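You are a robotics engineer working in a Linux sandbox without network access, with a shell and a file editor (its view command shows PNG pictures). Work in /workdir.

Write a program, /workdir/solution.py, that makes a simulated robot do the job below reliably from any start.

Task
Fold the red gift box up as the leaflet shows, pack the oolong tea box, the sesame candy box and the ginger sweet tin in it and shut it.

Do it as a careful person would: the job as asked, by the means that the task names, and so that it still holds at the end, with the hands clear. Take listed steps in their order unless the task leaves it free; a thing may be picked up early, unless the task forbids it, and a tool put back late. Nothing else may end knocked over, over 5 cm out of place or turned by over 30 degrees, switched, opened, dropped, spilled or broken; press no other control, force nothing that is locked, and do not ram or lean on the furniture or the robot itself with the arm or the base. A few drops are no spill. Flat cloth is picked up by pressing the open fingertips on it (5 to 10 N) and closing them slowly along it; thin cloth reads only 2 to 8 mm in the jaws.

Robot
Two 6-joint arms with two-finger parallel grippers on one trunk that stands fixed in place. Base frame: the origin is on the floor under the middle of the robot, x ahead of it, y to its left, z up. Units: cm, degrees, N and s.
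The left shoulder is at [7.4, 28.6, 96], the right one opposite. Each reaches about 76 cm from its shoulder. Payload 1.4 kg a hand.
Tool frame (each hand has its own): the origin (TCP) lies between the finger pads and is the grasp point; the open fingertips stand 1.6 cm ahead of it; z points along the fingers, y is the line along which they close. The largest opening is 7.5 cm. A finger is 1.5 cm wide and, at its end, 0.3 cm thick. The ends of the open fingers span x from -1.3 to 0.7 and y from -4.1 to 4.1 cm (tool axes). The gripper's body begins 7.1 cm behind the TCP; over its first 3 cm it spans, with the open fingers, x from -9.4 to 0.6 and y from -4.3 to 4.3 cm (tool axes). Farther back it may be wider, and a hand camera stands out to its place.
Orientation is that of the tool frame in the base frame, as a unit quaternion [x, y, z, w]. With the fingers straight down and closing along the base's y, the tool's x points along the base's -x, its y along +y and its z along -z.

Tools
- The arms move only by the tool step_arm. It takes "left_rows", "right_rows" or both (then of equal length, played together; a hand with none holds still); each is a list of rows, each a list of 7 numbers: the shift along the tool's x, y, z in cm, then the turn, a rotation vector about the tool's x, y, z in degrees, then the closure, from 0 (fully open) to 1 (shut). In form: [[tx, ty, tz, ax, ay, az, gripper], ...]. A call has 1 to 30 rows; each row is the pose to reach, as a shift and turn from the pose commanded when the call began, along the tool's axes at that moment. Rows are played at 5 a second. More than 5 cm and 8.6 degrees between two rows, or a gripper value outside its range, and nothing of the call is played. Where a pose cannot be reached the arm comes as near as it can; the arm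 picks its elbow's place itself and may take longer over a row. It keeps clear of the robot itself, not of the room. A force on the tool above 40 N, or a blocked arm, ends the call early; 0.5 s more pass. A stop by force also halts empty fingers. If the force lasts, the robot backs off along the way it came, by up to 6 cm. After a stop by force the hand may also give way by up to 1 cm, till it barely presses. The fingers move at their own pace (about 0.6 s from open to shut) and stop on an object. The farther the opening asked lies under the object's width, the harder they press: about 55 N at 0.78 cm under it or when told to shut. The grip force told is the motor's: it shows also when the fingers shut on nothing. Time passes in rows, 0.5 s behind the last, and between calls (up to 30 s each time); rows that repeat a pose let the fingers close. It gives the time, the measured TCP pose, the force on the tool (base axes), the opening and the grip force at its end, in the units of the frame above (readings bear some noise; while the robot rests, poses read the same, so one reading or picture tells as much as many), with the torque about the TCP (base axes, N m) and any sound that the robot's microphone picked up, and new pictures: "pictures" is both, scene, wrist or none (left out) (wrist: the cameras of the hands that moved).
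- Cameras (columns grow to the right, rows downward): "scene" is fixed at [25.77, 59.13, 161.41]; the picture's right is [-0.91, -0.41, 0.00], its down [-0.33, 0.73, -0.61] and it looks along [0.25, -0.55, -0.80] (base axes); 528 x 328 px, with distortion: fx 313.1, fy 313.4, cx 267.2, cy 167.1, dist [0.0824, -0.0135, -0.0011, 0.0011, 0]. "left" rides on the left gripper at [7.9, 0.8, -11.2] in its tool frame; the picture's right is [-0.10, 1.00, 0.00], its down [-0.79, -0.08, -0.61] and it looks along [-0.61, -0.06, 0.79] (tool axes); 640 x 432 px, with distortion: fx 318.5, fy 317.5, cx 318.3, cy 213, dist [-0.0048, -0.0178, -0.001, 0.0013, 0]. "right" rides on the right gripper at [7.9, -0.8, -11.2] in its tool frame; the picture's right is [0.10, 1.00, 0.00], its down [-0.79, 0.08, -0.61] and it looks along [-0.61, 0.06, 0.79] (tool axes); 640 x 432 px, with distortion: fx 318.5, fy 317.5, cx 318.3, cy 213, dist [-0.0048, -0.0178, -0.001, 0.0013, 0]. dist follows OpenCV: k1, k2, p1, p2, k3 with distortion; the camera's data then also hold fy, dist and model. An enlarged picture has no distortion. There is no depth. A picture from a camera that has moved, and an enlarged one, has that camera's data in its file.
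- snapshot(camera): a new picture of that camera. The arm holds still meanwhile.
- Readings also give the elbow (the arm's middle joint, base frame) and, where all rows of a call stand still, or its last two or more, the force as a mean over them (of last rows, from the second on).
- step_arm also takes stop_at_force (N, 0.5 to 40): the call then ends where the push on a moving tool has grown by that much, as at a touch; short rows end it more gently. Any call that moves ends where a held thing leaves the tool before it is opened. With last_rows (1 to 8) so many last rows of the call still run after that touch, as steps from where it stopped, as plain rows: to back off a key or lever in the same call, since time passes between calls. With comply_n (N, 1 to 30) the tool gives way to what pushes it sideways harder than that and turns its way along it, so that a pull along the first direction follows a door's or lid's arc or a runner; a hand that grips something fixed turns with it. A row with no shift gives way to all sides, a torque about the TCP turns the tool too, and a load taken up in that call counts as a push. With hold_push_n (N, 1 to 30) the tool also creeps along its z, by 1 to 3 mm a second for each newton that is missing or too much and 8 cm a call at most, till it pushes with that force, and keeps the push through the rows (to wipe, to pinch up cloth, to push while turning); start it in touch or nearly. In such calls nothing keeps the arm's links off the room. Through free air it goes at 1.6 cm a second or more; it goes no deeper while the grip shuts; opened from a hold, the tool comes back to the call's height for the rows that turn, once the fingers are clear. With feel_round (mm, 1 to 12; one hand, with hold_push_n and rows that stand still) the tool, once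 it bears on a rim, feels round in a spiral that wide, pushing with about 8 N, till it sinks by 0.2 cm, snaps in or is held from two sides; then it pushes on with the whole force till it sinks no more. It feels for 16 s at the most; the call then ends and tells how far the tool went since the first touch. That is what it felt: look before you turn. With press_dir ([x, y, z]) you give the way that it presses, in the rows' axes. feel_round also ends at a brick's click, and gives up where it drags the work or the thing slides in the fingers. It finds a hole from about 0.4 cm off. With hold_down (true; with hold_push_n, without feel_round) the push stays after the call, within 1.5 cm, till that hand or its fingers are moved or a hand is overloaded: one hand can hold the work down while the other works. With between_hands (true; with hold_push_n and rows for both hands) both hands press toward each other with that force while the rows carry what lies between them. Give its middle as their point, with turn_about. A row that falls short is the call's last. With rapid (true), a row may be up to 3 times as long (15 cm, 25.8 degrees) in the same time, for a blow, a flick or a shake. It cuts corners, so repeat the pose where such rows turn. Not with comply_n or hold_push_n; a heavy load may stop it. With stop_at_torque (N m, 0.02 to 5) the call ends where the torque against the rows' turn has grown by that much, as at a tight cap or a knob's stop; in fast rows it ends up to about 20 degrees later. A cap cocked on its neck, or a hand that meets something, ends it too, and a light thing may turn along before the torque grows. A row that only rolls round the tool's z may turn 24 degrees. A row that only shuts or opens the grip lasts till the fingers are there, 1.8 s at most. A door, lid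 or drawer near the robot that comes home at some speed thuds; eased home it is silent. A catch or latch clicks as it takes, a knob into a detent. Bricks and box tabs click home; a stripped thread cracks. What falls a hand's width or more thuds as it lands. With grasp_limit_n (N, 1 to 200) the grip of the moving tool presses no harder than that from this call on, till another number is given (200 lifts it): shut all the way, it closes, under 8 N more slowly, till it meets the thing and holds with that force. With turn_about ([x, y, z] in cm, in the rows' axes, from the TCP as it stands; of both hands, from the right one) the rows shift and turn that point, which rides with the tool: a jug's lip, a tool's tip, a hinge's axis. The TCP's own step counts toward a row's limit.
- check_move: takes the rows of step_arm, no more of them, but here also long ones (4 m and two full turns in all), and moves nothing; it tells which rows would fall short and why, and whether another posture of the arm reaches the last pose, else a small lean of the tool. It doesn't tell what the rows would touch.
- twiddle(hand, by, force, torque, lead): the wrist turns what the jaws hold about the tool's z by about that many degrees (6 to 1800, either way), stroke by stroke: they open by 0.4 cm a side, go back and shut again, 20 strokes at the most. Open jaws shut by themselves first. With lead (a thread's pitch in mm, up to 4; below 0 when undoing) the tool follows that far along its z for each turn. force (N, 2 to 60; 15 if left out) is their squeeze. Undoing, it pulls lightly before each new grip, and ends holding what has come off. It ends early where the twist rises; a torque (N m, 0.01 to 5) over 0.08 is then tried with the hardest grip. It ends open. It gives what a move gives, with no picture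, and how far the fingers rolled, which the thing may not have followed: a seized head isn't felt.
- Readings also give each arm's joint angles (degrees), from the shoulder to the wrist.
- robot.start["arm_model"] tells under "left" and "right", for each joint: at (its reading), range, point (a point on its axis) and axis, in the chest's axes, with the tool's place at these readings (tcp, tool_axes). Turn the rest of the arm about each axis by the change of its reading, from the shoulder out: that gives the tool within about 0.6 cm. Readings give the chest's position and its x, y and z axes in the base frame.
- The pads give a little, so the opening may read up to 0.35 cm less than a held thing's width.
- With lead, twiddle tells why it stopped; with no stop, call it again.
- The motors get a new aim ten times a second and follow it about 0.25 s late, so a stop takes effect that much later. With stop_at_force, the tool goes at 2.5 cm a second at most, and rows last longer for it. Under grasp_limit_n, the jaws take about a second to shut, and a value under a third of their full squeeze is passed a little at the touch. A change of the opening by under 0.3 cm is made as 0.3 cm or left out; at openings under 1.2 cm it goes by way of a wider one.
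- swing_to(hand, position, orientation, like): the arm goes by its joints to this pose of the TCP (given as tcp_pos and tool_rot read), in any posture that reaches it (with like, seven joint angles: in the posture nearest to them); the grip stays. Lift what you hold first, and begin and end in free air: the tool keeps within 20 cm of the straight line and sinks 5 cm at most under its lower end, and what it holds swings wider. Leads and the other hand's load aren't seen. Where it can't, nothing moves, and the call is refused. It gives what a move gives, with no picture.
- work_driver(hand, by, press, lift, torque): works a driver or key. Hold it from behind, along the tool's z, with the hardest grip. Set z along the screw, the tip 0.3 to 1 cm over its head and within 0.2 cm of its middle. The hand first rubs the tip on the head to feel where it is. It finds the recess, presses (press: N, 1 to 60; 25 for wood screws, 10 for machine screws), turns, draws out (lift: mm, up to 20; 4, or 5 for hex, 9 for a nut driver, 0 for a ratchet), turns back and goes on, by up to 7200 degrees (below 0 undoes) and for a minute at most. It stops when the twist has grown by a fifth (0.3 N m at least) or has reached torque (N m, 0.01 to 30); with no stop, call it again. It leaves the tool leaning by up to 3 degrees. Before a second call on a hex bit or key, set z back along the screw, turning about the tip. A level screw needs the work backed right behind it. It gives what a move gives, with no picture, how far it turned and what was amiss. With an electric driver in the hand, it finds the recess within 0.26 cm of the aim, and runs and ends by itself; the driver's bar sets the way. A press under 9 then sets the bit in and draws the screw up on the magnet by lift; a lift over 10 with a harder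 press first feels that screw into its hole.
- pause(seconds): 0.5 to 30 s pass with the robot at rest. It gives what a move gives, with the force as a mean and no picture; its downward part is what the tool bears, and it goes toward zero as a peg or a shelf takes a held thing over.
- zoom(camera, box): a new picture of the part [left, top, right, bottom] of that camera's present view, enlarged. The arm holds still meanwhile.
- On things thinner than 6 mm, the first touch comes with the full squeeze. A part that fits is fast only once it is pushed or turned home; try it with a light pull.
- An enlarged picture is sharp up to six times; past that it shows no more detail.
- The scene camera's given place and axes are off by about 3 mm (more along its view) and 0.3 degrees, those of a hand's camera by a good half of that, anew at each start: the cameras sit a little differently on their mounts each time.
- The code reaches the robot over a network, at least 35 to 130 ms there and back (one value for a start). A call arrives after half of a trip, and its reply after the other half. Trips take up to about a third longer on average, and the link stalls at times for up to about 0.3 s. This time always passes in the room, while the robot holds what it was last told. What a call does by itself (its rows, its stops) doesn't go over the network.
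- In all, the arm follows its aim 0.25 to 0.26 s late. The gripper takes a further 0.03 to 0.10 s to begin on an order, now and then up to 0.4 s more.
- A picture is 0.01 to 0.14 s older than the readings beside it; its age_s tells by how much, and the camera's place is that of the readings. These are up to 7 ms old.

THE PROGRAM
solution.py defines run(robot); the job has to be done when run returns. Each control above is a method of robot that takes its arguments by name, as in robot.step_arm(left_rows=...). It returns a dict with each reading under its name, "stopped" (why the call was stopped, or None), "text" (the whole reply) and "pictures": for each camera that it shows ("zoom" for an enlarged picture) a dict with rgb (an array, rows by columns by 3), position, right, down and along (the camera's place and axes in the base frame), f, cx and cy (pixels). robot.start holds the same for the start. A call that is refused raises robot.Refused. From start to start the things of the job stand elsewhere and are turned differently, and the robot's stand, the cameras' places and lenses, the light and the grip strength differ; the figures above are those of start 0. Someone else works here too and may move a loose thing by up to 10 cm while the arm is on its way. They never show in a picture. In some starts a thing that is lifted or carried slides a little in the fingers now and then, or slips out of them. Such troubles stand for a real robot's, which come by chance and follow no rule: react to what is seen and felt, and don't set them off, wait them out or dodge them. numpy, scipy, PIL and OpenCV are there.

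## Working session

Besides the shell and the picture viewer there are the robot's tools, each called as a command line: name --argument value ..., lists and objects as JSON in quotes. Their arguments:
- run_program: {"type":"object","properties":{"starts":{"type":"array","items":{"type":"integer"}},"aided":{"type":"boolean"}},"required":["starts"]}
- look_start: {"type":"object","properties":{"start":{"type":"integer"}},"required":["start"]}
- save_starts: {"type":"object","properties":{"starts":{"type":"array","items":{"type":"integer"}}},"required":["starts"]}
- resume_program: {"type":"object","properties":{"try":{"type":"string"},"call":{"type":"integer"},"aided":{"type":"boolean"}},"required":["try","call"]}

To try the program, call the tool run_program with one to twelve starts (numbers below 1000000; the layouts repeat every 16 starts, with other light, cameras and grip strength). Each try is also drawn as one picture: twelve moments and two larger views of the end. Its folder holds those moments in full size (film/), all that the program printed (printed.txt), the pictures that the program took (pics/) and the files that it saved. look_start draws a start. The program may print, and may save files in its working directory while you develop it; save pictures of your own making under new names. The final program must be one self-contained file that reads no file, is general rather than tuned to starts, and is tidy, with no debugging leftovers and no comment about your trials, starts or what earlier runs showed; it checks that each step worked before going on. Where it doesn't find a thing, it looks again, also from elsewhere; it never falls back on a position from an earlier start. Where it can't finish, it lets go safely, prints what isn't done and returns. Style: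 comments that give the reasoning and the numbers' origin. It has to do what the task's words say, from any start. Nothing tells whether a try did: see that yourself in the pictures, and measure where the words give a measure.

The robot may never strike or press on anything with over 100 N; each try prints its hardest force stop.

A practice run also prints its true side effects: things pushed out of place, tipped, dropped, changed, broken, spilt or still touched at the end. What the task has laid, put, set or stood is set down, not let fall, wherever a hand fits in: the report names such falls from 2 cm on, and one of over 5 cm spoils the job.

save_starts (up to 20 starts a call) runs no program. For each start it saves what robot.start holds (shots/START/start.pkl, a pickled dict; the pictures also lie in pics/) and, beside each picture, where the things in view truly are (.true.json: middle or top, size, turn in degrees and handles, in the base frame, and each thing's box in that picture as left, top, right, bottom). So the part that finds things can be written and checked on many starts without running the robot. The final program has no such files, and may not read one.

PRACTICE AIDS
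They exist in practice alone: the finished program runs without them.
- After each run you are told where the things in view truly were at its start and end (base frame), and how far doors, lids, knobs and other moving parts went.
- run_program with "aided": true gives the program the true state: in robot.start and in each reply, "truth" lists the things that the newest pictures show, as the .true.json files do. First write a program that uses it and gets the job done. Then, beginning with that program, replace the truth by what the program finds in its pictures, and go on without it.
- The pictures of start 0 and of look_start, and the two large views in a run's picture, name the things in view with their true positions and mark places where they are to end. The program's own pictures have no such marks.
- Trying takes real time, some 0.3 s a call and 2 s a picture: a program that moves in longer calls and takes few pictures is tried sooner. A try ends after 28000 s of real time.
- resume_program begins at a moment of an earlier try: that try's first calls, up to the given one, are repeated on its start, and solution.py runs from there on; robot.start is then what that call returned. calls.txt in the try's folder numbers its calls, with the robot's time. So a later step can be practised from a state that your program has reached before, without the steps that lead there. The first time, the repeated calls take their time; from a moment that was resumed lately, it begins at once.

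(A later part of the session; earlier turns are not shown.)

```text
truly, at the end (base frame, cm): red gift box middle [48.2, 10.9, 74.1], turned -89.0 degrees; gift tray middle [42.9, -16.0, 74.7], turned -95.0 degrees; red gift box left wall top middle [48.1, 21.0, 81.0], turned to 79.2 degrees (shut 90.0, open 0.0); red gift box left outer wall middle [48.1, 21.3, 77.6], turned to 89.7 degrees (shut 90.0, open 0.0); red gift box left inner wall middle [48.1, 20.6, 77.7], turned to 100.1 degrees (shut 90.0, open 0.0); red gift box left lid wing middle [48.2, 20.1, 78.2], turned to 89.8 degrees (shut 90.0, open 0.0); red gift box front wall middle [41.8, 10.8, 77.5], turned to 89.7 degrees (shut 90.0, open 0.0); red gift box tuck flap middle [42.1, 10.8, 77.4], turned to 88.2 degrees (shut 90.0, open 0.0); red gift box lid middle [48.3, 10.9, 80.7], turned to 91.4 degrees (shut 90.0, open 0.0); red gift box right wall top middle [48.4, 0.9, 81.0], turned to 80.3 degrees (shut 90.0, open 0.0); red gift box right outer wall middle [48.4, 0.6, 77.6], turned to 89.7 degrees (shut 90.0, open 0.0); red gift box right inner wall middle [48.4, 1.3, 77.7], turned to 99.0 degrees (shut 90.0, open 0.0); red gift box back wall middle [54.6, 11.0, 77.6], turned to 90.7 degrees (shut 90.0, open 0.0)
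truly, parts that move: red gift box left front ear turns from 90 (shut) to 0 (open) degrees: -0 at the start, -21.2 to 147.9 on the way, 89.6 at the end; red gift box left wall top turns from 90 (shut) to 0 (open) degrees: 0 at the start, 0 to 81 on the way, 79.2 at the end; red gift box left inner wall turns from 90 (shut) to 0 (open) degrees: 0 at the start, 0 to 129.5 on the way, 100.1 at the end; red gift box left outer wall turns from 90 (shut) to 0 (open) degrees: 0 at the start, 0 to 90.5 on the way, 89.7 at the end; red gift box front wall turns from 90 (shut) to 0 (open) degrees: 0 at the start, 0 to 144.1 on the way, 89.7 at the end; red gift box right front ear turns from 90 (shut) to 0 (open) degrees: -0 at the start, -21.2 to 154.3 on the way, 89.6 at the end; red gift box left back ear turns from 90 (shut) to 0 (open) degrees: 0 at the start, -62.5 to 156.5 on the way, 89.6 at the end; red gift box back wall turns from 90 (shut) to 0 (open) degrees: -0 at the start, -0 to 157.9 on the way, 90.7 at the end
Giving up: the lid does not stay shut. Not done: shut the lid.

start 94: the program ran to its end; ended at 1736 s after 1134 calls; force stops 1, the hardest at 42 N; side effects: none; picture: runs/087_start94/film.png
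truly, at the start (base frame, cm): red gift box middle [35.1, 17.5, 74.1], turned -98.0 degrees; oolong tea box middle [26.9, -28.1, 75.5], turned -78.0 degrees; red gift box inside top [35.5, 17.5, 74.3], turned -98.0 degrees; sesame candy box middle [34.4, -26.6, 75.3], turned -78.0 degrees; ginger sweet tin middle [42.0, -25.0, 75.3], turned -78.0 degrees; red gift box right outer wall middle [33.2, 3.9, 74.1], turned to 0.0 degrees (shut 90.0, open 0.0); red gift box right wall top middle [32.7, 0.2, 74.1], turned to 0.0 degrees (shut 90.0, open 0.0); red gift box right front ear middle [23.8, 6.1, 74.1], turned to -0.0 degrees (shut 90.0, open 0.0); red gift box right back ear middle [42.9, 3.5, 74.1], turned to 0.0 degrees (shut 90.0, open 0.0); red gift box right inner wall middle [32.2, -3.4, 74.1], turned to 0.0 degrees (shut 90.0, open 0.0); red gift box front wall middle [25.4, 18.9, 74.1], turned to 0.0 degrees (shut 90.0, open 0.0); red gift box back wall middle [44.8, 16.2, 74.1], turned to -0.0 degrees (shut 90.0, open 0.0); gift tray middle [34.4, -26.6, 74.7], turned -78.0 degrees; red gift box right lid wing middle [52.9, 3.2, 74.1], turned to 0.0 degrees (shut 90.0, open 0.0); red gift box lid middle [54.4, 14.9, 74.1], turned to -0.0 degrees (shut 90.0, open 0.0); red gift box left outer wall middle [37.0, 31.2, 74.1], turned to 0.0 degrees (shut 90.0, open 0.0)
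truly, at the end (base frame, cm): red gift box middle [40.1, 12.6, 74.1], turned -91.0 degrees; gift tray middle [33.9, -26.7, 74.7], turned -78.0 degrees; red gift box left wall top middle [40.4, 22.6, 81.0], turned to 88.9 degrees (shut 90.0, open 0.0); red gift box left outer wall middle [40.4, 23.0, 77.6], turned to 89.6 degrees (shut 90.0, open 0.0); red gift box left lid wing middle [40.4, 21.9, 78.2], turned to 89.1 degrees (shut 90.0, open 0.0); red gift box lid middle [40.2, 12.6, 80.7], turned to 91.5 degrees (shut 90.0, open 0.0); red gift box front wall middle [33.7, 12.8, 77.5], turned to 89.4 degrees (shut 90.0, open 0.0); red gift box tuck flap middle [34.0, 12.8, 77.4], turned to 88.1 degrees (shut 90.0, open 0.0); red gift box back wall middle [46.5, 12.5, 77.6], turned to 90.6 degrees (shut 90.0, open 0.0); red gift box right wall top middle [39.9, 2.6, 81.0], turned to 86.3 degrees (shut 90.0, open 0.0); red gift box right outer wall middle [39.9, 2.3, 77.6], turned to 89.6 degrees (shut 90.0, open 0.0); red gift box right inner wall middle [39.9, 3.0, 77.6], turned to 93.0 degrees (shut 90.0, open 0.0); red gift box right lid wing middle [40.0, 3.4, 78.2], turned to 90.2 degrees (shut 90.0, open 0.0)
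truly, parts that move: red gift box right outer wall turns from 90 (shut) to 0 (open) degrees: 0 at the start, -0.4 to 90.6 on the way, 89.6 at the end; red gift box right wall top turns from 90 (shut) to 0 (open) degrees: 0 at the start, -0.1 to 99.1 on the way, 86.3 at the end; red gift box right front ear turns from 90 (shut) to 0 (open) degrees: -0 at the start, -18.4 to 172 on the way, 89.6 at the end; red gift box right back ear turns from 90 (shut) to 0 (open) degrees: 0 at the start, -75.3 to 160.5 on the way, 89.6 at the end; red gift box right inner wall turns from 90 (shut) to 0 (open) degrees: 0 at the start, 0 to 107.5 on the way, 93 at the end; red gift box front wall turns from 90 (shut) to 0 (open) degrees: 0 at the start, -0.1 to 143.1 on the way, 89.4 at the end; red gift box back wall turns from 90 (shut) to 0 (open) degrees: -0 at the start, -0 to 161.3 on the way, 90.6 at the end; red gift box right lid wing turns from 90 (shut) to 0 (open) degrees: 0 at the start, -1.4 to 150.8 on the way, 90.2 at the end
The box is folded, packed and shut.

start 95: the program ran to its end; ended at 1444 s after 862 calls; force stops 0; side effects: none; picture: runs/087_start95/film.png
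truly, at the start (base frame, cm): red gift box middle [48.7, 10.7, 74.1], turned 4.0 degrees; oolong tea box middle [50.7, -26.2, 75.5], turned 30.0 degrees; red gift box inside top [48.7, 11.1, 74.3], turned 4.0 degrees; sesame candy box middle [46.9, -19.7, 75.3], turned 30.0 degrees; ginger sweet tin middle [43.0, -12.9, 75.3], turned 30.0 degrees; red gift box left wall top middle [31.3, 9.5, 74.1], turned to 0.0 degrees (shut 90.0, open 0.0); red gift box left outer wall middle [35.0, 9.7, 74.1], turned to 0.0 degrees (shut 90.0, open 0.0); red gift box left inner wall middle [27.6, 9.2, 74.1], turned to 0.0 degrees (shut 90.0, open 0.0); red gift box left back ear middle [35.2, 19.4, 74.1], turned to 0.0 degrees (shut 90.0, open 0.0); red gift box left front ear middle [36.6, 0.2, 74.1], turned to -0.0 degrees (shut 90.0, open 0.0); red gift box left lid wing middle [35.6, 29.4, 74.1], turned to 0.0 degrees (shut 90.0, open 0.0); red gift box back wall middle [48.0, 20.5, 74.1], turned to -0.0 degrees (shut 90.0, open 0.0); red gift box front wall middle [49.4, 1.0, 74.1], turned to 0.0 degrees (shut 90.0, open 0.0); red gift box lid middle [47.3, 30.1, 74.1], turned to 0.0 degrees (shut 90.0, open 0.0); red gift box right outer wall middle [62.4, 11.7, 74.1], turned to 0.0 degrees (shut 90.0, open 0.0); red gift box right back ear middle [60.9, 21.3, 74.1], turned to 0.0 degrees (shut 90.0, open 0.0)
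truly, at the end (base frame, cm): red gift box middle [39.3, 11.2, 74.1], turned -91.0 degrees; red gift box left wall top middle [39.6, 21.2, 81.0], turned to 80.0 degrees (shut 90.0, open 0.0); red gift box left outer wall middle [39.6, 21.6, 77.6], turned to 89.7 degrees (shut 90.0, open 0.0); red gift box left lid wing middle [39.7, 20.4, 78.2], turned to 89.2 degrees (shut 90.0, open 0.0); red gift box left inner wall middle [39.6, 20.8, 77.7], turned to 99.3 degrees (shut 90.0, open 0.0); gift tray middle [47.2, -19.7, 74.7], turned 30.0 degrees; red gift box lid middle [39.4, 11.2, 80.7], turned to 91.5 degrees (shut 90.0, open 0.0); red gift box front wall middle [32.9, 11.4, 77.5], turned to 89.4 degrees (shut 90.0, open 0.0); red gift box tuck flap middle [33.2, 11.3, 77.4], turned to 88.1 degrees (shut 90.0, open 0.0); red gift box back wall middle [45.7, 11.1, 77.6], turned to 90.6 degrees (shut 90.0, open 0.0); red gift box right wall top middle [39.1, 1.2, 81.0], turned to 82.8 degrees (shut 90.0, open 0.0); red gift box right outer wall middle [39.1, 0.9, 77.6], turned to 89.6 degrees (shut 90.0, open 0.0); red gift box right inner wall middle [39.1, 1.6, 77.7], turned to 96.6 degrees (shut 90.0, open 0.0); red gift box right lid wing middle [39.2, 2.1, 78.2], turned to 91.3 degrees (shut 90.0, open 0.0)
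truly, parts that move: red gift box left wall top turns from 90 (shut) to 0 (open) degrees: 0 at the start, 0 to 81.6 on the way, 80 at the end; red gift box left outer wall turns from 90 (shut) to 0 (open) degrees: 0 at the start, 0 to 90.5 on the way, 89.7 at the end; red gift box left inner wall turns from 90 (shut) to 0 (open) degrees: 0 at the start, 0 to 133.8 on the way, 99.3 at the end; red gift box left back ear turns from 90 (shut) to 0 (open) degrees: 0 at the start, -68.7 to 153.7 on the way, 89.6 at the end; red gift box left front ear turns from 90 (shut) to 0 (open) degrees: -0 at the start, -13.7 to 147.8 on the way, 89.6 at the end; red gift box left lid wing turns from 90 (shut) to 0 (open) degrees: 0 at the start, 0 to 148.7 on the way, 89.2 at the end; red gift box back wall turns from 90 (shut) to 0 (open) degrees: -0 at the start, -0 to 159.4 on the way, 90.6 at the end; red gift box front wall turns from 90 (shut) to 0 (open) degrees: 0 at the start, 0 to 141.6 on the way, 89.4 at the end
The box is folded, packed and shut.

start 96: the program ran to its end; ended at 1515 s after 907 calls; force stops 0; side effects: none; picture: runs/087_start96/film.png
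truly, at the start (base frame, cm): red gift box middle [48.0, 7.3, 74.1], turned -5.0 degrees; oolong tea box middle [54.4, -26.2, 75.5], turned 125.0 degrees; red gift box inside top [48.1, 7.7, 74.3], turned -5.0 degrees; sesame candy box middle [48.2, -30.6, 75.3], turned 125.0 degrees; ginger sweet tin middle [41.9, -35.1, 75.3], turned 125.0 degrees; red gift box left inner wall middle [27.0, 9.4, 74.1], turned to 0.0 degrees (shut 90.0, open 0.0); red gift box left wall top middle [30.6, 9.0, 74.1], turned to 0.0 degrees (shut 90.0, open 0.0); red gift box left outer wall middle [34.4, 8.7, 74.1], turned to 0.0 degrees (shut 90.0, open 0.0); red gift box left front ear middle [34.3, -1.1, 74.1], turned to -0.0 degrees (shut 90.0, open 0.0); red gift box left back ear middle [36.2, 18.2, 74.1], turned to 0.0 degrees (shut 90.0, open 0.0); gift tray middle [48.2, -30.6, 74.7], turned 125.0 degrees; red gift box front wall middle [47.1, -2.4, 74.1], turned to 0.0 degrees (shut 90.0, open 0.0); red gift box back wall middle [49.0, 17.1, 74.1], turned to -0.0 degrees (shut 90.0, open 0.0); red gift box left lid wing middle [38.2, 27.9, 74.1], turned to 0.0 degrees (shut 90.0, open 0.0); red gift box lid middle [49.9, 26.7, 74.1], turned to 0.0 degrees (shut 90.0, open 0.0); red gift box right front ear middle [59.9, -3.5, 74.1], turned to -0.0 degrees (shut 90.0, open 0.0)
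truly, at the end (base frame, cm): red gift box middle [43.7, 11.9, 74.1], turned -90.0 degrees; red gift box left wall top middle [43.7, 21.9, 81.0], turned to 85.2 degrees (shut 90.0, open 0.0); gift tray middle [48.2, -30.7, 74.7], turned 125.0 degrees; red gift box left outer wall middle [43.7, 22.3, 77.6], turned to 89.6 degrees (shut 90.0, open 0.0); red gift box left lid wing middle [43.8, 21.1, 78.2], turned to 89.4 degrees (shut 90.0, open 0.0); red gift box left inner wall middle [43.7, 21.5, 77.7], turned to 94.2 degrees (shut 90.0, open 0.0); red gift box front wall middle [37.2, 11.9, 77.5], turned to 89.7 degrees (shut 90.0, open 0.0); red gift box lid middle [43.7, 11.9, 80.7], turned to 91.4 degrees (shut 90.0, open 0.0); red gift box tuck flap middle [37.5, 11.9, 77.4], turned to 88.2 degrees (shut 90.0, open 0.0); red gift box right wall top middle [43.6, 1.9, 81.0], turned to 81.1 degrees (shut 90.0, open 0.0); red gift box back wall middle [50.0, 11.9, 77.6], turned to 90.7 degrees (shut 90.0, open 0.0); red gift box right outer wall middle [43.6, 1.6, 77.6], turned to 89.7 degrees (shut 90.0, open 0.0); red gift box right inner wall middle [43.6, 2.3, 77.7], turned to 98.2 degrees (shut 90.0, open 0.0)
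truly, parts that move: red gift box left inner wall turns from 90 (shut) to 0 (open) degrees: 0 at the start, 0 to 110.1 on the way, 94.2 at the end; red gift box left wall top turns from 90 (shut) to 0 (open) degrees: 0 at the start, 0 to 98.8 on the way, 85.2 at the end; red gift box left outer wall turns from 90 (shut) to 0 (open) degrees: 0 at the start, 0 to 90.4 on the way, 89.6 at the end; red gift box left front ear turns from 90 (shut) to 0 (open) degrees: -0 at the start, -23.8 to 147.8 on the way, 89.6 at the end; red gift box left back ear turns from 90 (shut) to 0 (open) degrees: 0 at the start, -67.4 to 158.2 on the way, 89.6 at the end; red gift box front wall turns from 90 (shut) to 0 (open) degrees: 0 at the start, 0 to 145 on the way, 89.7 at the end; red gift box back wall turns from 90 (shut) to 0 (open) degrees: -0 at the start, -0 to 159.2 on the way, 90.7 at the end; red gift box left lid wing turns from 90 (shut) to 0 (open) degrees: 0 at the start, 0 to 149.7 on the way, 89.4 at the end
The box is folded, packed and shut.

start 97: the program ran to its end; ended at 1642 s after 1135 calls; force stops 0; side effects: none; picture: runs/087_start97/film.png
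truly, at the start (base frame, cm): red gift box middle [33.3, 17.7, 74.1], turned -101.0 degrees; oolong tea box middle [49.1, -23.4, 75.5], turned 18.0 degrees; red gift box inside top [33.6, 17.6, 74.3], turned -101.0 degrees; sesame candy box middle [46.8, -16.1, 75.3], turned 18.0 degrees; ginger sweet tin middle [44.4, -8.7, 75.3], turned 18.0 degrees; red gift box front wall middle [23.7, 19.6, 74.1], turned to 0.0 degrees (shut 90.0, open 0.0); red gift box right outer wall middle [30.6, 4.2, 74.1], turned to 0.0 degrees (shut 90.0, open 0.0); red gift box right front ear middle [21.3, 6.9, 74.1], turned to -0.0 degrees (shut 90.0, open 0.0); red gift box back wall middle [42.9, 15.8, 74.1], turned to -0.0 degrees (shut 90.0, open 0.0); red gift box right wall top middle [29.9, 0.5, 74.1], turned to 0.0 degrees (shut 90.0, open 0.0); red gift box right back ear middle [40.3, 3.2, 74.1], turned to 0.0 degrees (shut 90.0, open 0.0); red gift box left outer wall middle [35.9, 31.2, 74.1], turned to 0.0 degrees (shut 90.0, open 0.0); red gift box left front ear middle [26.3, 32.2, 74.1], turned to -0.0 degrees (shut 90.0, open 0.0); red gift box right inner wall middle [29.2, -3.1, 74.1], turned to 0.0 degrees (shut 90.0, open 0.0); red gift box left back ear middle [45.2, 28.4, 74.1], turned to 0.0 degrees (shut 90.0, open 0.0); red gift box left wall top middle [36.6, 34.8, 74.1], turned to 0.0 degrees (shut 90.0, open 0.0)
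truly, at the end (base frame, cm): red gift box middle [47.2, 10.9, 74.1], turned -87.0 degrees; ginger sweet tin middle [46.2, -9.4, 75.3], turned 10.0 degrees; red gift box left wall top middle [46.7, 20.9, 81.0], turned to 80.9 degrees (shut 90.0, open 0.0); red gift box left outer wall middle [46.7, 21.3, 77.6], turned to 89.7 degrees (shut 90.0, open 0.0); red gift box left inner wall middle [46.7, 20.6, 77.7], turned to 98.4 degrees (shut 90.0, open 0.0); gift tray middle [48.9, -16.5, 74.7], turned 11.0 degrees; red gift box front wall middle [40.8, 10.6, 77.5], turned to 89.7 degrees (shut 90.0, open 0.0); red gift box tuck flap middle [41.1, 10.6, 77.4], turned to 88.1 degrees (shut 90.0, open 0.0); red gift box lid middle [47.3, 10.9, 80.7], turned to 91.5 degrees (shut 90.0, open 0.0); red gift box right wall top middle [47.7, 0.9, 81.0], turned to 85.5 degrees (shut 90.0, open 0.0); red gift box right outer wall middle [47.7, 0.6, 77.6], turned to 89.6 degrees (shut 90.0, open 0.0); red gift box right inner wall middle [47.7, 1.3, 77.7], turned to 93.9 degrees (shut 90.0, open 0.0); red gift box right lid wing middle [47.7, 1.8, 78.2], turned to 90.4 degrees (shut 90.0, open 0.0); red gift box back wall middle [53.6, 11.2, 77.6], turned to 90.6 degrees (shut 90.0, open 0.0)
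truly, parts that move: red gift box front wall turns from 90 (shut) to 0 (open) degrees: 0 at the start, 0 to 141.4 on the way, 89.7 at the end; red gift box right outer wall turns from 90 (shut) to 0 (open) degrees: 0 at the start, 0 to 90.5 on the way, 89.6 at the end; red gift box right front ear turns from 90 (shut) to 0 (open) degrees: -0 at the start, -13.4 to 157.1 on the way, 89.6 at the end; red gift box back wall turns from 90 (shut) to 0 (open) degrees: -0 at the start, -0 to 160.9 on the way, 90.6 at the end; red gift box right wall top turns from 90 (shut) to 0 (open) degrees: 0 at the start, -0.1 to 87.5 on the way, 85.5 at the end; red gift box right back ear turns from 90 (shut) to 0 (open) degrees: 0 at the start, -74.1 to 152.7 on the way, 89.6 at the end; red gift box left outer wall turns from 90 (shut) to 0 (open) degrees: 0 at the start, 0 to 90.5 on the way, 89.7 at the end; red gift box left front ear turns from 90 (shut) to 0 (open) degrees: -0 at the start, -13.4 to 154.1 on the way, 89.6 at the end
Giving up: the lid does not stay shut. Not done: shut the lid.

start 98: the program ran to its end; ended at 1567 s after 1029 calls; force stops 0; side effects: none; picture: runs/087_start98/film.png
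truly, at the start (base frame, cm): red gift box middle [37.0, 13.0, 74.1], turned -45.0 degrees; oolong tea box middle [40.7, -19.0, 75.5], turned -164.0 degrees; red gift box inside top [37.3, 13.3, 74.3], turned -45.0 degrees; sesame candy box middle [42.8, -26.3, 75.3], turned -164.0 degrees; ginger sweet tin middle [44.9, -33.8, 75.3], turned -164.0 degrees; red gift box front wall middle [30.1, 6.2, 74.1], turned to 0.0 degrees (shut 90.0, open 0.0); red gift box left front ear middle [21.1, 15.4, 74.1], turned to -0.0 degrees (shut 90.0, open 0.0); red gift box left outer wall middle [27.4, 22.8, 74.1], turned to 0.0 degrees (shut 90.0, open 0.0); red gift box back wall middle [44.0, 19.9, 74.1], turned to -0.0 degrees (shut 90.0, open 0.0); red gift box right front ear middle [39.2, -2.9, 74.1], turned to -0.0 degrees (shut 90.0, open 0.0); red gift box left wall top middle [24.7, 25.5, 74.1], turned to 0.0 degrees (shut 90.0, open 0.0); red gift box right outer wall middle [46.7, 3.3, 74.1], turned to 0.0 degrees (shut 90.0, open 0.0); red gift box left back ear middle [34.8, 29.0, 74.1], turned to 0.0 degrees (shut 90.0, open 0.0); red gift box left inner wall middle [22.1, 28.1, 74.1], turned to 0.0 degrees (shut 90.0, open 0.0); gift tray middle [42.8, -26.3, 74.7], turned -164.0 degrees; red gift box right wall top middle [49.3, 0.6, 74.1], turned to 0.0 degrees (shut 90.0, open 0.0)
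truly, at the end (base frame, cm): red gift box middle [41.2, 8.5, 74.1], turned -95.0 degrees; gift tray middle [43.0, -26.1, 74.7], turned -163.0 degrees; red gift box left wall top middle [42.0, 18.5, 81.0], turned to 89.8 degrees (shut 90.0, open 0.0); red gift box left outer wall middle [42.1, 18.8, 77.6], turned to 89.6 degrees (shut 90.0, open 0.0); red gift box left inner wall middle [42.0, 18.1, 77.6], turned to 89.6 degrees (shut 90.0, open 0.0); red gift box right wall top middle [40.3, -1.5, 81.0], turned to 86.6 degrees (shut 90.0, open 0.0); red gift box lid middle [41.2, 8.5, 80.7], turned to 91.5 degrees (shut 90.0, open 0.0); red gift box front wall middle [34.8, 9.1, 77.5], turned to 89.4 degrees (shut 90.0, open 0.0); red gift box tuck flap middle [35.1, 9.0, 77.4], turned to 88.1 degrees (shut 90.0, open 0.0); red gift box right outer wall middle [40.3, -1.8, 77.6], turned to 89.6 degrees (shut 90.0, open 0.0); red gift box right inner wall middle [40.3, -1.1, 77.6], turned to 92.8 degrees (shut 90.0, open 0.0); red gift box right lid wing middle [40.5, -0.7, 78.2], turned to 89.1 degrees (shut 90.0, open 0.0); red gift box back wall middle [47.5, 8.0, 77.6], turned to 90.6 degrees (shut 90.0, open 0.0)
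truly, parts that move: red gift box front wall turns from 90 (shut) to 0 (open) degrees: 0 at the start, 0 to 143.9 on the way, 89.4 at the end; red gift box left front ear turns from 90 (shut) to 0 (open) degrees: -0 at the start, -20.8 to 172 on the way, 89.6 at the end; red gift box left outer wall turns from 90 (shut) to 0 (open) degrees: 0 at the start, 0 to 90.5 on the way, 89.6 at the end; red gift box back wall turns from 90 (shut) to 0 (open) degrees: -0 at the start, -0 to 158 on the way, 90.6 at the end; red gift box right front ear turns from 90 (shut) to 0 (open) degrees: -0 at the start, -20.8 to 151.7 on the way, 89.6 at the end; red gift box left wall top turns from 90 (shut) to 0 (open) degrees: 0 at the start, 0 to 98.3 on the way, 89.8 at the end; red gift box right outer wall turns from 90 (shut) to 0 (open) degrees: 0 at the start, 0 to 90.5 on the way, 89.6 at the end; red gift box left back ear turns from 90 (shut) to 0 (open) degrees: 0 at the start, -63.5 to 156.6 on the way, 89.6 at the end
The box is folded, packed and shut.

start 99: the program ran to its end; ended at 583 s after 306 calls; force stops 0; side effects: none; picture: runs/087_start99/film.png
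truly, at the start (base frame, cm): red gift box middle [49.9, 13.1, 74.1], turned 10.0 degrees; oolong tea box middle [56.5, -9.6, 75.5], turned 102.0 degrees; red gift box inside top [49.8, 13.5, 74.3], turned 10.0 degrees; sesame candy box middle [49.0, -11.2, 75.3], turned 102.0 degrees; ginger sweet tin middle [41.4, -12.7, 75.3], turned 102.0 degrees; red gift box left back ear middle [35.5, 20.3, 74.1], turned to 0.0 degrees (shut 90.0, open 0.0); red gift box left outer wall middle [36.4, 10.7, 74.1], turned to 0.0 degrees (shut 90.0, open 0.0); red gift box left wall top middle [32.7, 10.0, 74.1], turned to 0.0 degrees (shut 90.0, open 0.0); red gift box left lid wing middle [34.9, 30.2, 74.1], turned to 0.0 degrees (shut 90.0, open 0.0); red gift box left inner wall middle [29.1, 9.3, 74.1], turned to 0.0 degrees (shut 90.0, open 0.0); red gift box back wall middle [48.1, 22.8, 74.1], turned to -0.0 degrees (shut 90.0, open 0.0); red gift box lid middle [46.4, 32.2, 74.1], turned to 0.0 degrees (shut 90.0, open 0.0); red gift box left front ear middle [38.9, 1.3, 74.1], turned to -0.0 degrees (shut 90.0, open 0.0); red gift box front wall middle [51.6, 3.5, 74.1], turned to 0.0 degrees (shut 90.0, open 0.0); red gift box tuck flap middle [44.8, 41.4, 74.1], turned to -0.0 degrees (shut 90.0, open 0.0); red gift box right back ear middle [60.8, 24.9, 74.1], turned to 0.0 degrees (shut 90.0, open 0.0)
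truly, at the end (base frame, cm): red gift box middle [45.4, 14.0, 74.1], turned 13.0 degrees; oolong tea box middle [56.5, -9.6, 75.5], turned 102.0 degrees; red gift box inside top [45.3, 14.4, 74.3], turned 13.0 degrees; sesame candy box middle [49.0, -11.2, 75.3], turned 102.0 degrees; ginger sweet tin middle [41.4, -12.7, 75.3], turned 102.0 degrees; red gift box tuck flap middle [42.9, 25.2, 95.8], turned to 3.5 degrees (shut 90.0, open 0.0); red gift box left lid wing middle [32.0, 20.3, 87.0], turned to -0.0 degrees (shut 90.0, open 0.0); red gift box lid middle [43.4, 22.9, 86.9], turned to -8.6 degrees (shut 90.0, open 0.0); red gift box left back ear middle [31.3, 18.5, 77.3], turned to -12.1 degrees (shut 90.0, open 0.0); red gift box right lid wing middle [54.9, 25.4, 87.0], turned to -0.0 degrees (shut 90.0, open 0.0); red gift box back wall middle [43.9, 20.7, 77.5], turned to 82.4 degrees (shut 90.0, open 0.0); red gift box right back ear middle [56.3, 24.1, 77.3], turned to -12.0 degrees (shut 90.0, open 0.0); gift tray middle [49.0, -11.2, 74.7], turned 102.0 degrees; red gift box left outer wall middle [32.0, 11.1, 74.2], turned to 0.0 degrees (shut 90.0, open 0.0); red gift box left wall top middle [28.3, 10.2, 74.2], turned to 0.0 degrees (shut 90.0, open 0.0); red gift box left inner wall middle [24.7, 9.4, 74.2], turned to -0.0 degrees (shut 90.0, open 0.0)
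truly, parts that move: red gift box left back ear turns from 90 (shut) to 0 (open) degrees: 0 at the start, -25.8 to 0.1 on the way, -12.1 at the end; red gift box left outer wall turns from 90 (shut) to 0 (open) degrees: 0 at the start, 0 to 2 on the way, 0 at the end; red gift box left wall top turns from 90 (shut) to 0 (open) degrees: 0 at the start, 0 to 0 on the way, 0 at the end; red gift box left lid wing turns from 90 (shut) to 0 (open) degrees: 0 at the start, 0 to 0 on the way, -0 at the end; red gift box left inner wall turns from 90 (shut) to 0 (open) degrees: 0 at the start, 0 to 0 on the way, -0 at the end; red gift box back wall turns from 90 (shut) to 0 (open) degrees: -0 at the start, -0 to 146.7 on the way, 82.4 at the end; red gift box lid turns from 90 (shut) to 0 (open) degrees: 0 at the start, -24.2 to 26.6 on the way, -8.6 at the end; red gift box left front ear turns from 90 (shut) to 0 (open) degrees: -0 at the start, -20.3 to -0 on the way, -8.5 at the end
Giving up: the front wall slips out of the fingers. Not done: raise the back wall; fold the ears in on the right; lock the side wall on the right; fold the ears in on the left; lock the side wall on the left; fold the lid's tuck flap; set the box ready for packing; pack the oolong tea box; pack the sesame candy box; pack the ginger sweet tin; set the things clear of the lid's wings; fold the lid's left wing; fold the lid's right wing; shut the lid.
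```

```bash
cd /workdir && cat lg.sh && cat s6_pack.py s7_run.py
```

```text
#!/bin/bash
# lg.sh RUN [from-step [to-step]]   X=exclude pattern
R=/workdir/runs/$1; [ -d $R ] || R=$(ls -d /workdir/runs/$1* | tail -1); echo $R
awk -v a=${2:-0} -v b=${3:-99} '/=== STEP/{s=$5} s>=a&&s<=b' $R/log.txt | grep -v "'\]  [a-z]* joints allow" | grep -v "\]  stops so far" | grep -v "${X:-zzzz}" | sed 's/  */ /g; s/ hits.*//; s/\[ /[/g; s/\. / /g; s/\.\]/]/g' | awk '{$2="";print}' | cut -c1-${W:-170} | head -${N:-120}

# -------------------------------------------------------------------------------------- packing

PADS = vec(0, 0, .9)    # the middle of the pads' bearing on a low thing, in the tool frame
HOLD = 1.15             # its height over the thing's bottom, which leaves the tips 0.5 cm clear
PACK_PLACE = (40, 12, -122)


class Item:
    """A thing to pack: its size, and the spot in the box over which the hand lets it go.

    The three lie side by side, clear of where the wings and the tuck flap will come down. The
    fingers thicken upward, so near a wall the hand has to lean away from it by `lean`.
    """

    def __init__(self, name, colour, size, spot, lean):
        self.name, self.colour, self.size, self.spot, self.lean = name, colour, size, spot, lean
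        self.round = size[0] == size[1]
        self.place = None       # x, y, z of the middle of its bottom, and its heading
        self.level = None       # the height of what it lies on
        self.tilt = None        # of the hand that has taken it
        self.missed = []        # places at which the hand's camera has not found it

    def outline(self):
        if self.round:
            return self.size[0] / 2 * np.c_[cos(np.arange(0, 360, 15)), sin(np.arange(0, 360, 15))]
        return rectangle(*self.size[:2])

    def corners(self, place):
        flat = self.outline() @ rot_z(place[3])[:2, :2].T
        return np.vstack([np.c_[flat, np.full(len(flat), z)] for z in (0, self.size[2])]) + place[:3]


def items():
    return [Item('oolong tea box', 'green', (11.5, 4.6, 2.2), (-1, 2.9), 17),
            Item('sesame candy box', 'yellow', (10, 4.4, 1.8), (-2.7, -2.1), -17),
            Item('ginger sweet tin', 'orange', (4.9, 4.9, 1.8), (5.6, -1.7), -14)]


def patch(view, item, expected):
    """The item's silhouette: the hull of its colour's blob near `expected`, which fills in print
    and glare. The tin's gold rim reads as yellow."""
    mask = cv2.morphologyEx(view.colour(item.colour), cv2.MORPH_OPEN, np.ones((3, 3), np.uint8))
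    if item.round:
        mask = np.maximum(mask, view.colour('yellow') * cv2.dilate(mask, np.ones((15, 15), np.uint8)))
    count, labels = cv2.connectedComponents(np.uint8(cv2.morphologyEx(mask, cv2.MORPH_CLOSE, np.ones((5, 5)))))
    nearness = np.exp(-cv2.distanceTransform(1 - expected, cv2.DIST_L2, 3) / 60)
    weights = np.bincount(labels.ravel(), (mask * nearness).ravel(), count)[1:]
    inside = np.bincount(labels.ravel(), expected.ravel(), count) / np.bincount(labels.ravel(), None, count).clip(1)
    silhouette = np.zeros(mask.shape, np.uint8)
    if count > 1:
        blobs = [1 + weights.argmax(), *(1 + np.flatnonzero(inside[1:] > .8))]
        cv2.fillConvexPoly(silhouette, cv2.convexHull(cv2.findNonZero(np.uint8(np.isin(labels, blobs)))), 1)
    return silhouette


def off_rim(tray, points):
    """How far points lie outside the tray's rim; negative on the tray."""
    return (np.abs((points[..., :2] - tray[:2]) @ rot_z(tray[2])[:2, :2]) - (8, 12)).max(-1)


def search_item(b, item, views, reach):
    """Look for the item's colour and shape on the table, up to `reach` cm from the tray."""
    beside_box = (np.abs((MAP - b.box.place[:2]) @ b.box.R[:2, :2]) > (12, 8)).any(2)
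    where = (MAP[..., 0] > b.edge + 1) & (MAP[..., 1] > -48) & (off_rim(b.tray, MAP) < reach) & beside_box
    for place in item.missed:
        where &= np.linalg.norm(MAP - place[:2], axis=2) > 5
    seen = np.max([view.from_above(view.colour(item.colour), 2) for view in views], 0) * where
    place, match = best_match(seen, -.3 * seen, [item.outline()], [0] if item.round else range(0, 180, 6))
    if match < .25:
        return False
    item.place = vec(*place[:2], TABLE + (.4 if off_rim(b.tray, place) < 0 else .15), place[2])
    item.level = item.place[2]
    return True


def fit_item(item, view, play=.9):
    """Fit the item's outline to its silhouette; tells whether the two agree. Its size in the picture
    gives its height too, within `play` cm of the expected, which makes up for the arm's own error."""
    camera = view.camera()

    def covered(points):
        hull = cv2.convexHull(np.int32(16 * project(camera, points).clip(-999, 1999)))
        return cv2.fillConvexPoly(np.zeros(view.red.shape, np.uint8), hull, 1, shift=4)

    def cost(place):
        """One less the overlap of the two, over their union. Glare may hide the top's colour."""
        corners = item.corners(place)
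        outline, top = covered(corners), covered(corners[len(corners) // 2:])
        both, glare = cv2.countNonZero(outline & mask), cv2.countNonZero(top & ~mask)
        union = cv2.countNonZero(outline) + cv2.countNonZero(mask) - both - .8 * glare
        off = abs(place[2] - item.level)
        return 1 - both / max(union, 1) + .01 * off ** 2 + max(off - play, 0)

    place, ray = item.place.copy(), item.place[:3] - camera['position']
    flat = [(1, 0, 0, 0), (0, 1, 0, 0)] + [(0, 0, 0, 10)] * (not item.round)
    for axes, sizes in ((flat, (3, 1.5, .7, .3)), (flat + [(*ray / np.linalg.norm(ray), 0)], (.6, .3, .15, .07))):
        mask = patch(view, item, covered(item.corners(place)))
        place = descend(cost, place, axes, sizes)
    if cost(place) > (.4 if play else .75) or mask.sum() < 300:
        return False
    item.place = place
    return True


def over_item(item, heading, tilt, lean, height=0, width=6.6):
    """The right hand astride the item, its camera toward `heading` and its fingers tilted away.
    Higher up it keeps to the camera's side, which brings the whole item into the picture."""
    heading += 0 if item.round else wrap(item.place[3] - heading, 180)
    R = rot_z(heading) @ rot_x(lean) @ aimed(180, tilt, 0)
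    place = item.place[:3] + rot_z(heading) @ (ramp(height, (1, 0), (8, 4)), 0, HOLD + height)
    return Goal(place - R @ PADS, R, closure_for(width))


def into_box(b, item, tilt, spot, width):
    """The way down into the box: through its middle, then aside and leaning, until the item's
    lower edge touches the floor. Tilted, the hand's broad back clears the left wall."""
    low = 2 * HALF_CARD + HOLD * cos(item.lean) + item.size[1] / 2 * abs(sin(item.lean))
    return [b.at((spot[0], y, z), rot_x(lean) @ aimed(180, tilt, 0), closure_for(width), PADS)
            for y, z, lean in ((-.8, 12, 4), (.2 * spot[1], 8, .2 * item.lean), (.6 * spot[1], 5.5, .6 * item.lean),
                               (spot[1], 4.2, item.lean), (spot[1], low, item.lean))]


def hand_gaps(b, goal, frames):
    """How well the right hand fits at a goal: its reach, and its room to the box, the trunk, the
    things on the table and the cabinet on the right."""
    q, miss = b.arm['right'].solve(goal.p, goal.R)
    S = b.arm['right'].spheres(q, goal.closure)
    return [b.arm['right'].slack(q) / 5 - 4 * miss, panel_gap(frames, S) + .5, trunk_gap(S) + .5,
            (S[20:, 2] - S[20:, 3]).min() - TABLE - 2.6, (S[:, 1] - S[:, 3] + 49 + 99 * (S[:, 0] < b.edge + 26)).min()]


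def plan_grasp(b, item):
    """The heading, tilt and lean of the hand that suit both the tray and the box best."""
    frames = b.box.frames()

    def cost(goals):
        gaps = np.array([hand_gaps(b, goal, frames) for goal in goals]).min(0)
        return (np.maximum(2 - gaps, 0) ** 2).sum()

    headings = range(0, 360, 30) if item.round else (item.place[3], item.place[3] + 180)
    plans = []
    for tilt in range(15, 41, 5):
        placing = cost(into_box(b, item, tilt, item.spot, item.size[1] + 1))
        for heading, lean in itertools.product(headings, (0, 10, -10)):
            goals = [over_item(item, heading, tilt, lean, z) for z in (0, 8)]
            tips = goals[0].p + np.outer((3.7, -3.7), goals[0].R[:, 1])     # must not land on the tray's rim
            on_rim = max(3 - np.abs(off_rim(b.tray, tips) + .3).min(), 0)
            plans.append((placing + cost(goals) + .02 * abs(lean) + .7 * on_rim ** 2, heading, tilt, lean))
    return min(plans)[1:]


def find_item(b, item):
    """Search the scene and the right hand's view; failing that, look again from elsewhere."""
    x, y = b.tray[:2]
    lookouts = [(min(x, 46) - 9, y, 100), (32, -30, 98), (36, -12, 104), (30, -42, 100)]
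    for place in (None, *lookouts):
        if place:
            b.travel('right', Goal(place, DOWN, 0))
        views = [b.view('scene'), b.view('right')]
        if any(search_item(b, item, views, reach) for reach in ((1, 12, 40) if place else (1,))):
            return
    if not item.missed:
        raise Stuck(f'the {item.name} is nowhere to be seen')
    item.missed = []
    find_item(b, item)


def pick(b, item):
    """Home in on the item with the hand's camera and lift it with a light grip."""
    def over(*how):
        return over_item(item, heading, tilt, lean, *how)

    def shift():
        """By how much a new picture moves the item's corners; None if it does not show the item."""
        before = item.corners(item.place)
        if fit_item(item, b.view('right')):
            return np.abs(item.corners(item.place) - before).max()

    for _ in range(4):      # till it is seen where it was expected
        heading, tilt, lean = plan_grasp(b, item)
        b.travel('right', over(8))
        moved = shift()
        if moved is None or moved < 3:
            break
    for _ in range(4):
        if moved is not None and moved < 5:
            b.track('right', over(3.2), speed=2)
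            moved = shift()
        if moved is None or moved < .7:
            break
    if moved is None or moved > 1.5:
        item.missed += [item.place] * (moved is None)
        item.place = None
        return
    b.track('right', over(2.8), over(1), over(0), speed=1.2)
    if b.pose('right')[0][2] < over(0).p[2] + .8:       # else a finger has landed on something
        b.move('right', *[over(0, 0)] * 8, grasp_limit_n=9)
    if abs(b.width('right') - item.size[1]) > .7:
        b.relax('right')
        b.move('right', *[over(0)] * 3, over(8))
        item.place = None
        return
    p, R, item.tilt = over(0).p, over(0).R, tilt
    b.load['right'] = [(*R.T @ (corner - p), .3) for corner in item.corners(item.place)]
    b.move('right', over(1, 0), over(5, 0), speed=1.5)


def let_item_go(b, item, spot, rise=0):
    """Slide the item along the floor till the hand is over the spot, open, and leave the box."""
    held, opened = ([goal.shifted((0, 0, rise)) for goal in into_box(b, item, item.tilt, spot, width)]
                    for width in (0, item.size[1] + 1.1))
    b.track('right', held[-1], held[-1], speed=1)
    b.load['right'] = []
    b.move('right', *[opened[-1]] * 4)
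    b.move('right', *opened[-2::-1], speed=1.5)
    b.relax('right')


def set_down(b, item):
    """Carry the item into the box, allowing for any slip in the fingers, and let it go."""
    b.approach('right', lambda: into_box(b, item, item.tilt, item.spot, 0)[0])
    p, R = b.pose('right')
    unslipped = vec(*p + R @ PADS - (0, 0, HOLD), b.box.place[2])
    item.place, item.level = unslipped.copy(), unslipped[2]
    fit_item(item, b.view('right'))
    if b.width('right') < 1:
        raise Dropped
    tipped = abs(item.place[3] - unslipped[3]) > 8      # the fit takes it for level, and so turns it
    along, _, up = np.clip((item.place - unslipped)[:3] @ b.box.R, (-2, 0, -.8), (2, 0, 0)) * (not tipped)
    spot = item.spot[0] - along, item.spot[1]
    # A long box goes down midway between the side walls, where it has room to come level if it has
    # tipped in the fingers. The hand then has to give way as the box pivots on its lower end.
    way = into_box(b, item, item.tilt, spot if item.round else (-1, spot[1]), 0)
    b.track('right', *[goal.shifted((0, 0, -up)) for goal in way[1:]], speed=1.5)
    bottom = way[-1].shifted((0, 0, -up))
    for _ in range(5):
        lag = (b.pose('right')[0] - bottom.p) @ b.box.R
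        if lag[2] < .9:
            break
        b.relax('right')
        bottom = bottom.shifted(np.clip(lag[0], -.7, .7) * b.box.R[:, 0])
        b.move('right', Goal(bottom.p, bottom.R, force=vec(0, 0, -5)), speed=1)
    let_item_go(b, item, spot, -up)


def look_in(b):
    """Look down into the box, which also sets the arm's offsets right for working in it."""
    b.approach('right', lambda: over_box(b))
    b.look('right')


def over_box(b):
    return b.at((2.5, -1, 13), rot_x(4) @ aimed(180, 14, 0), 0, PADS)


def lies_in_box(b, item):
    """Whether the item is seen on the box's floor."""
    look_in(b)
    item.place = vec(*b.box.origin + b.box.R @ (*item.spot, 2 * HALF_CARD), b.box.place[2])
    item.level = item.place[2]
    if fit_item(item, b.view('right'), play=0) and (np.abs((item.place[:3] - b.box.origin) @ b.box.R)[:2] < (9, 6)).all():
        return True
    item.place = None
    return False


def pack(b, item):
    """An item that slips out on the way is found and picked up again."""
    for _ in range(7):
        try:
            if not b.load['right']:
                if item.place is None:
                    find_item(b, item)
                pick(b, item)
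            if b.load['right']:
                set_down(b, item)
                if lies_in_box(b, item):
                    return
        except (Dropped, Bumped):
            if abs(b.width('right') - item.size[1]) > .7 or not b.load['right']:
                b.load['right'] = []
            b.back_off('right')
            if item.tilt and not b.load['right'] and lies_in_box(b, item):
                return
    raise Stuck(f'the {item.name} cannot be brought into the box')


def slide_item(b, item):
    """Take the item again where it lies in the box, and slide it to its spot."""
    x, y, _ = (item.place[:3] - b.box.origin) @ b.box.R
    at = x if item.round else np.clip(x, -3, 1)
    way = into_box(b, item, item.tilt, (at, y - ramp(item.lean, (-17, -.4), (17, .4))), item.size[1] + 1.6)
    b.travel('right', way[0])
    b.track('right', *way[1:], speed=1.5)
    b.move('right', *[Goal(way[-1].p, way[-1].R, 1)] * 8, grasp_limit_n=9)
    let_item_go(b, item, (at + item.spot[0] - x, item.spot[1]))


def tidy(b, things):
    """The lid's wings come down 8.9 cm from the middle, and would land on whatever reaches further."""
    for item in things:
        for _ in range(3):
            if not lies_in_box(b, item) or np.abs((item.corners(item.place) - b.box.origin) @ b.box.R[:, 0]).max() < 8.7:
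                break
            attempt(b, 'right', slide_item, item)


def make_ready(b):
    """Turn the box so that the right arm reaches into it along its length."""
    keys = [('right', into_box(b, item, 25, item.spot, 0)[i]) for item in items() for i in (0, -1)]
    keys += [('right', over_box(b)), ('right', Grip.pose(b.box, 'right', True))]
    hold(b, 'right', b.best_place(PACK_PLACE, keys), wide=True)
    let_go(b)
    look_in(b)

# -------------------------------------------------------------------------------------- the job

def job():
    """The leaflet's order: long walls, then ears and side wall at each end, then the lid."""
    things = items()
    return [('lay the blank out', lay_out),
            ('raise the front wall', front_wall),
            ('raise the back wall', back_wall),
            *[(f'{what} on the {hand}', step, hand) for hand in ('right', 'left')
              for what, step in (('fold the ears in', end_ears), ('lock the side wall', end_wall))],
            ("fold the lid's tuck flap", fold_tuck),
            ('set the box ready for packing', make_ready),
            *[(f'pack the {item.name}', pack, item) for item in things],
            ("set the things clear of the lid's wings", tidy, things),
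            *[(f"fold the lid's {hand} wing", fold_wing, hand) for hand in END],
            ('shut the lid', shut)]


def hands_off(b):
    """Let go of the box and take both hands away."""
    b.grip = None
    for hand in END:
        if b.pose(hand)[0][2] < TABLE + 20:
            with contextlib.suppress(Bumped):
                b.back_off(hand)
    b.park(*END)


def carry_out(b, step, *arguments):
    """Each step goes by what it sees of the box, so after a stop it can simply be begun again."""
    for _ in range(2):
        try:
            return step(b, *arguments)
        except (Bumped, b.robot.Refused):
            hands_off(b)
            if b.box:
                b.see(*END, moved=3)
    step(b, *arguments)


def run(robot):
    b, steps = Bot(robot), job()
    try:
        while steps:
            carry_out(b, *steps[0][1:])
            steps.pop(0)
        print('The box is folded, packed and shut.')
    except (Stuck, Bumped, robot.Refused) as trouble:
        reason = trouble if isinstance(trouble, Stuck) else 'an arm is stopped again and again'
        print(f'Giving up: {reason}. Not done: ' + '; '.join(step[0] for step in steps) + '.')
        try:
            hands_off(b)
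        except (Bumped, robot.Refused):
            print('The hands could not be drawn back all the way.')
```

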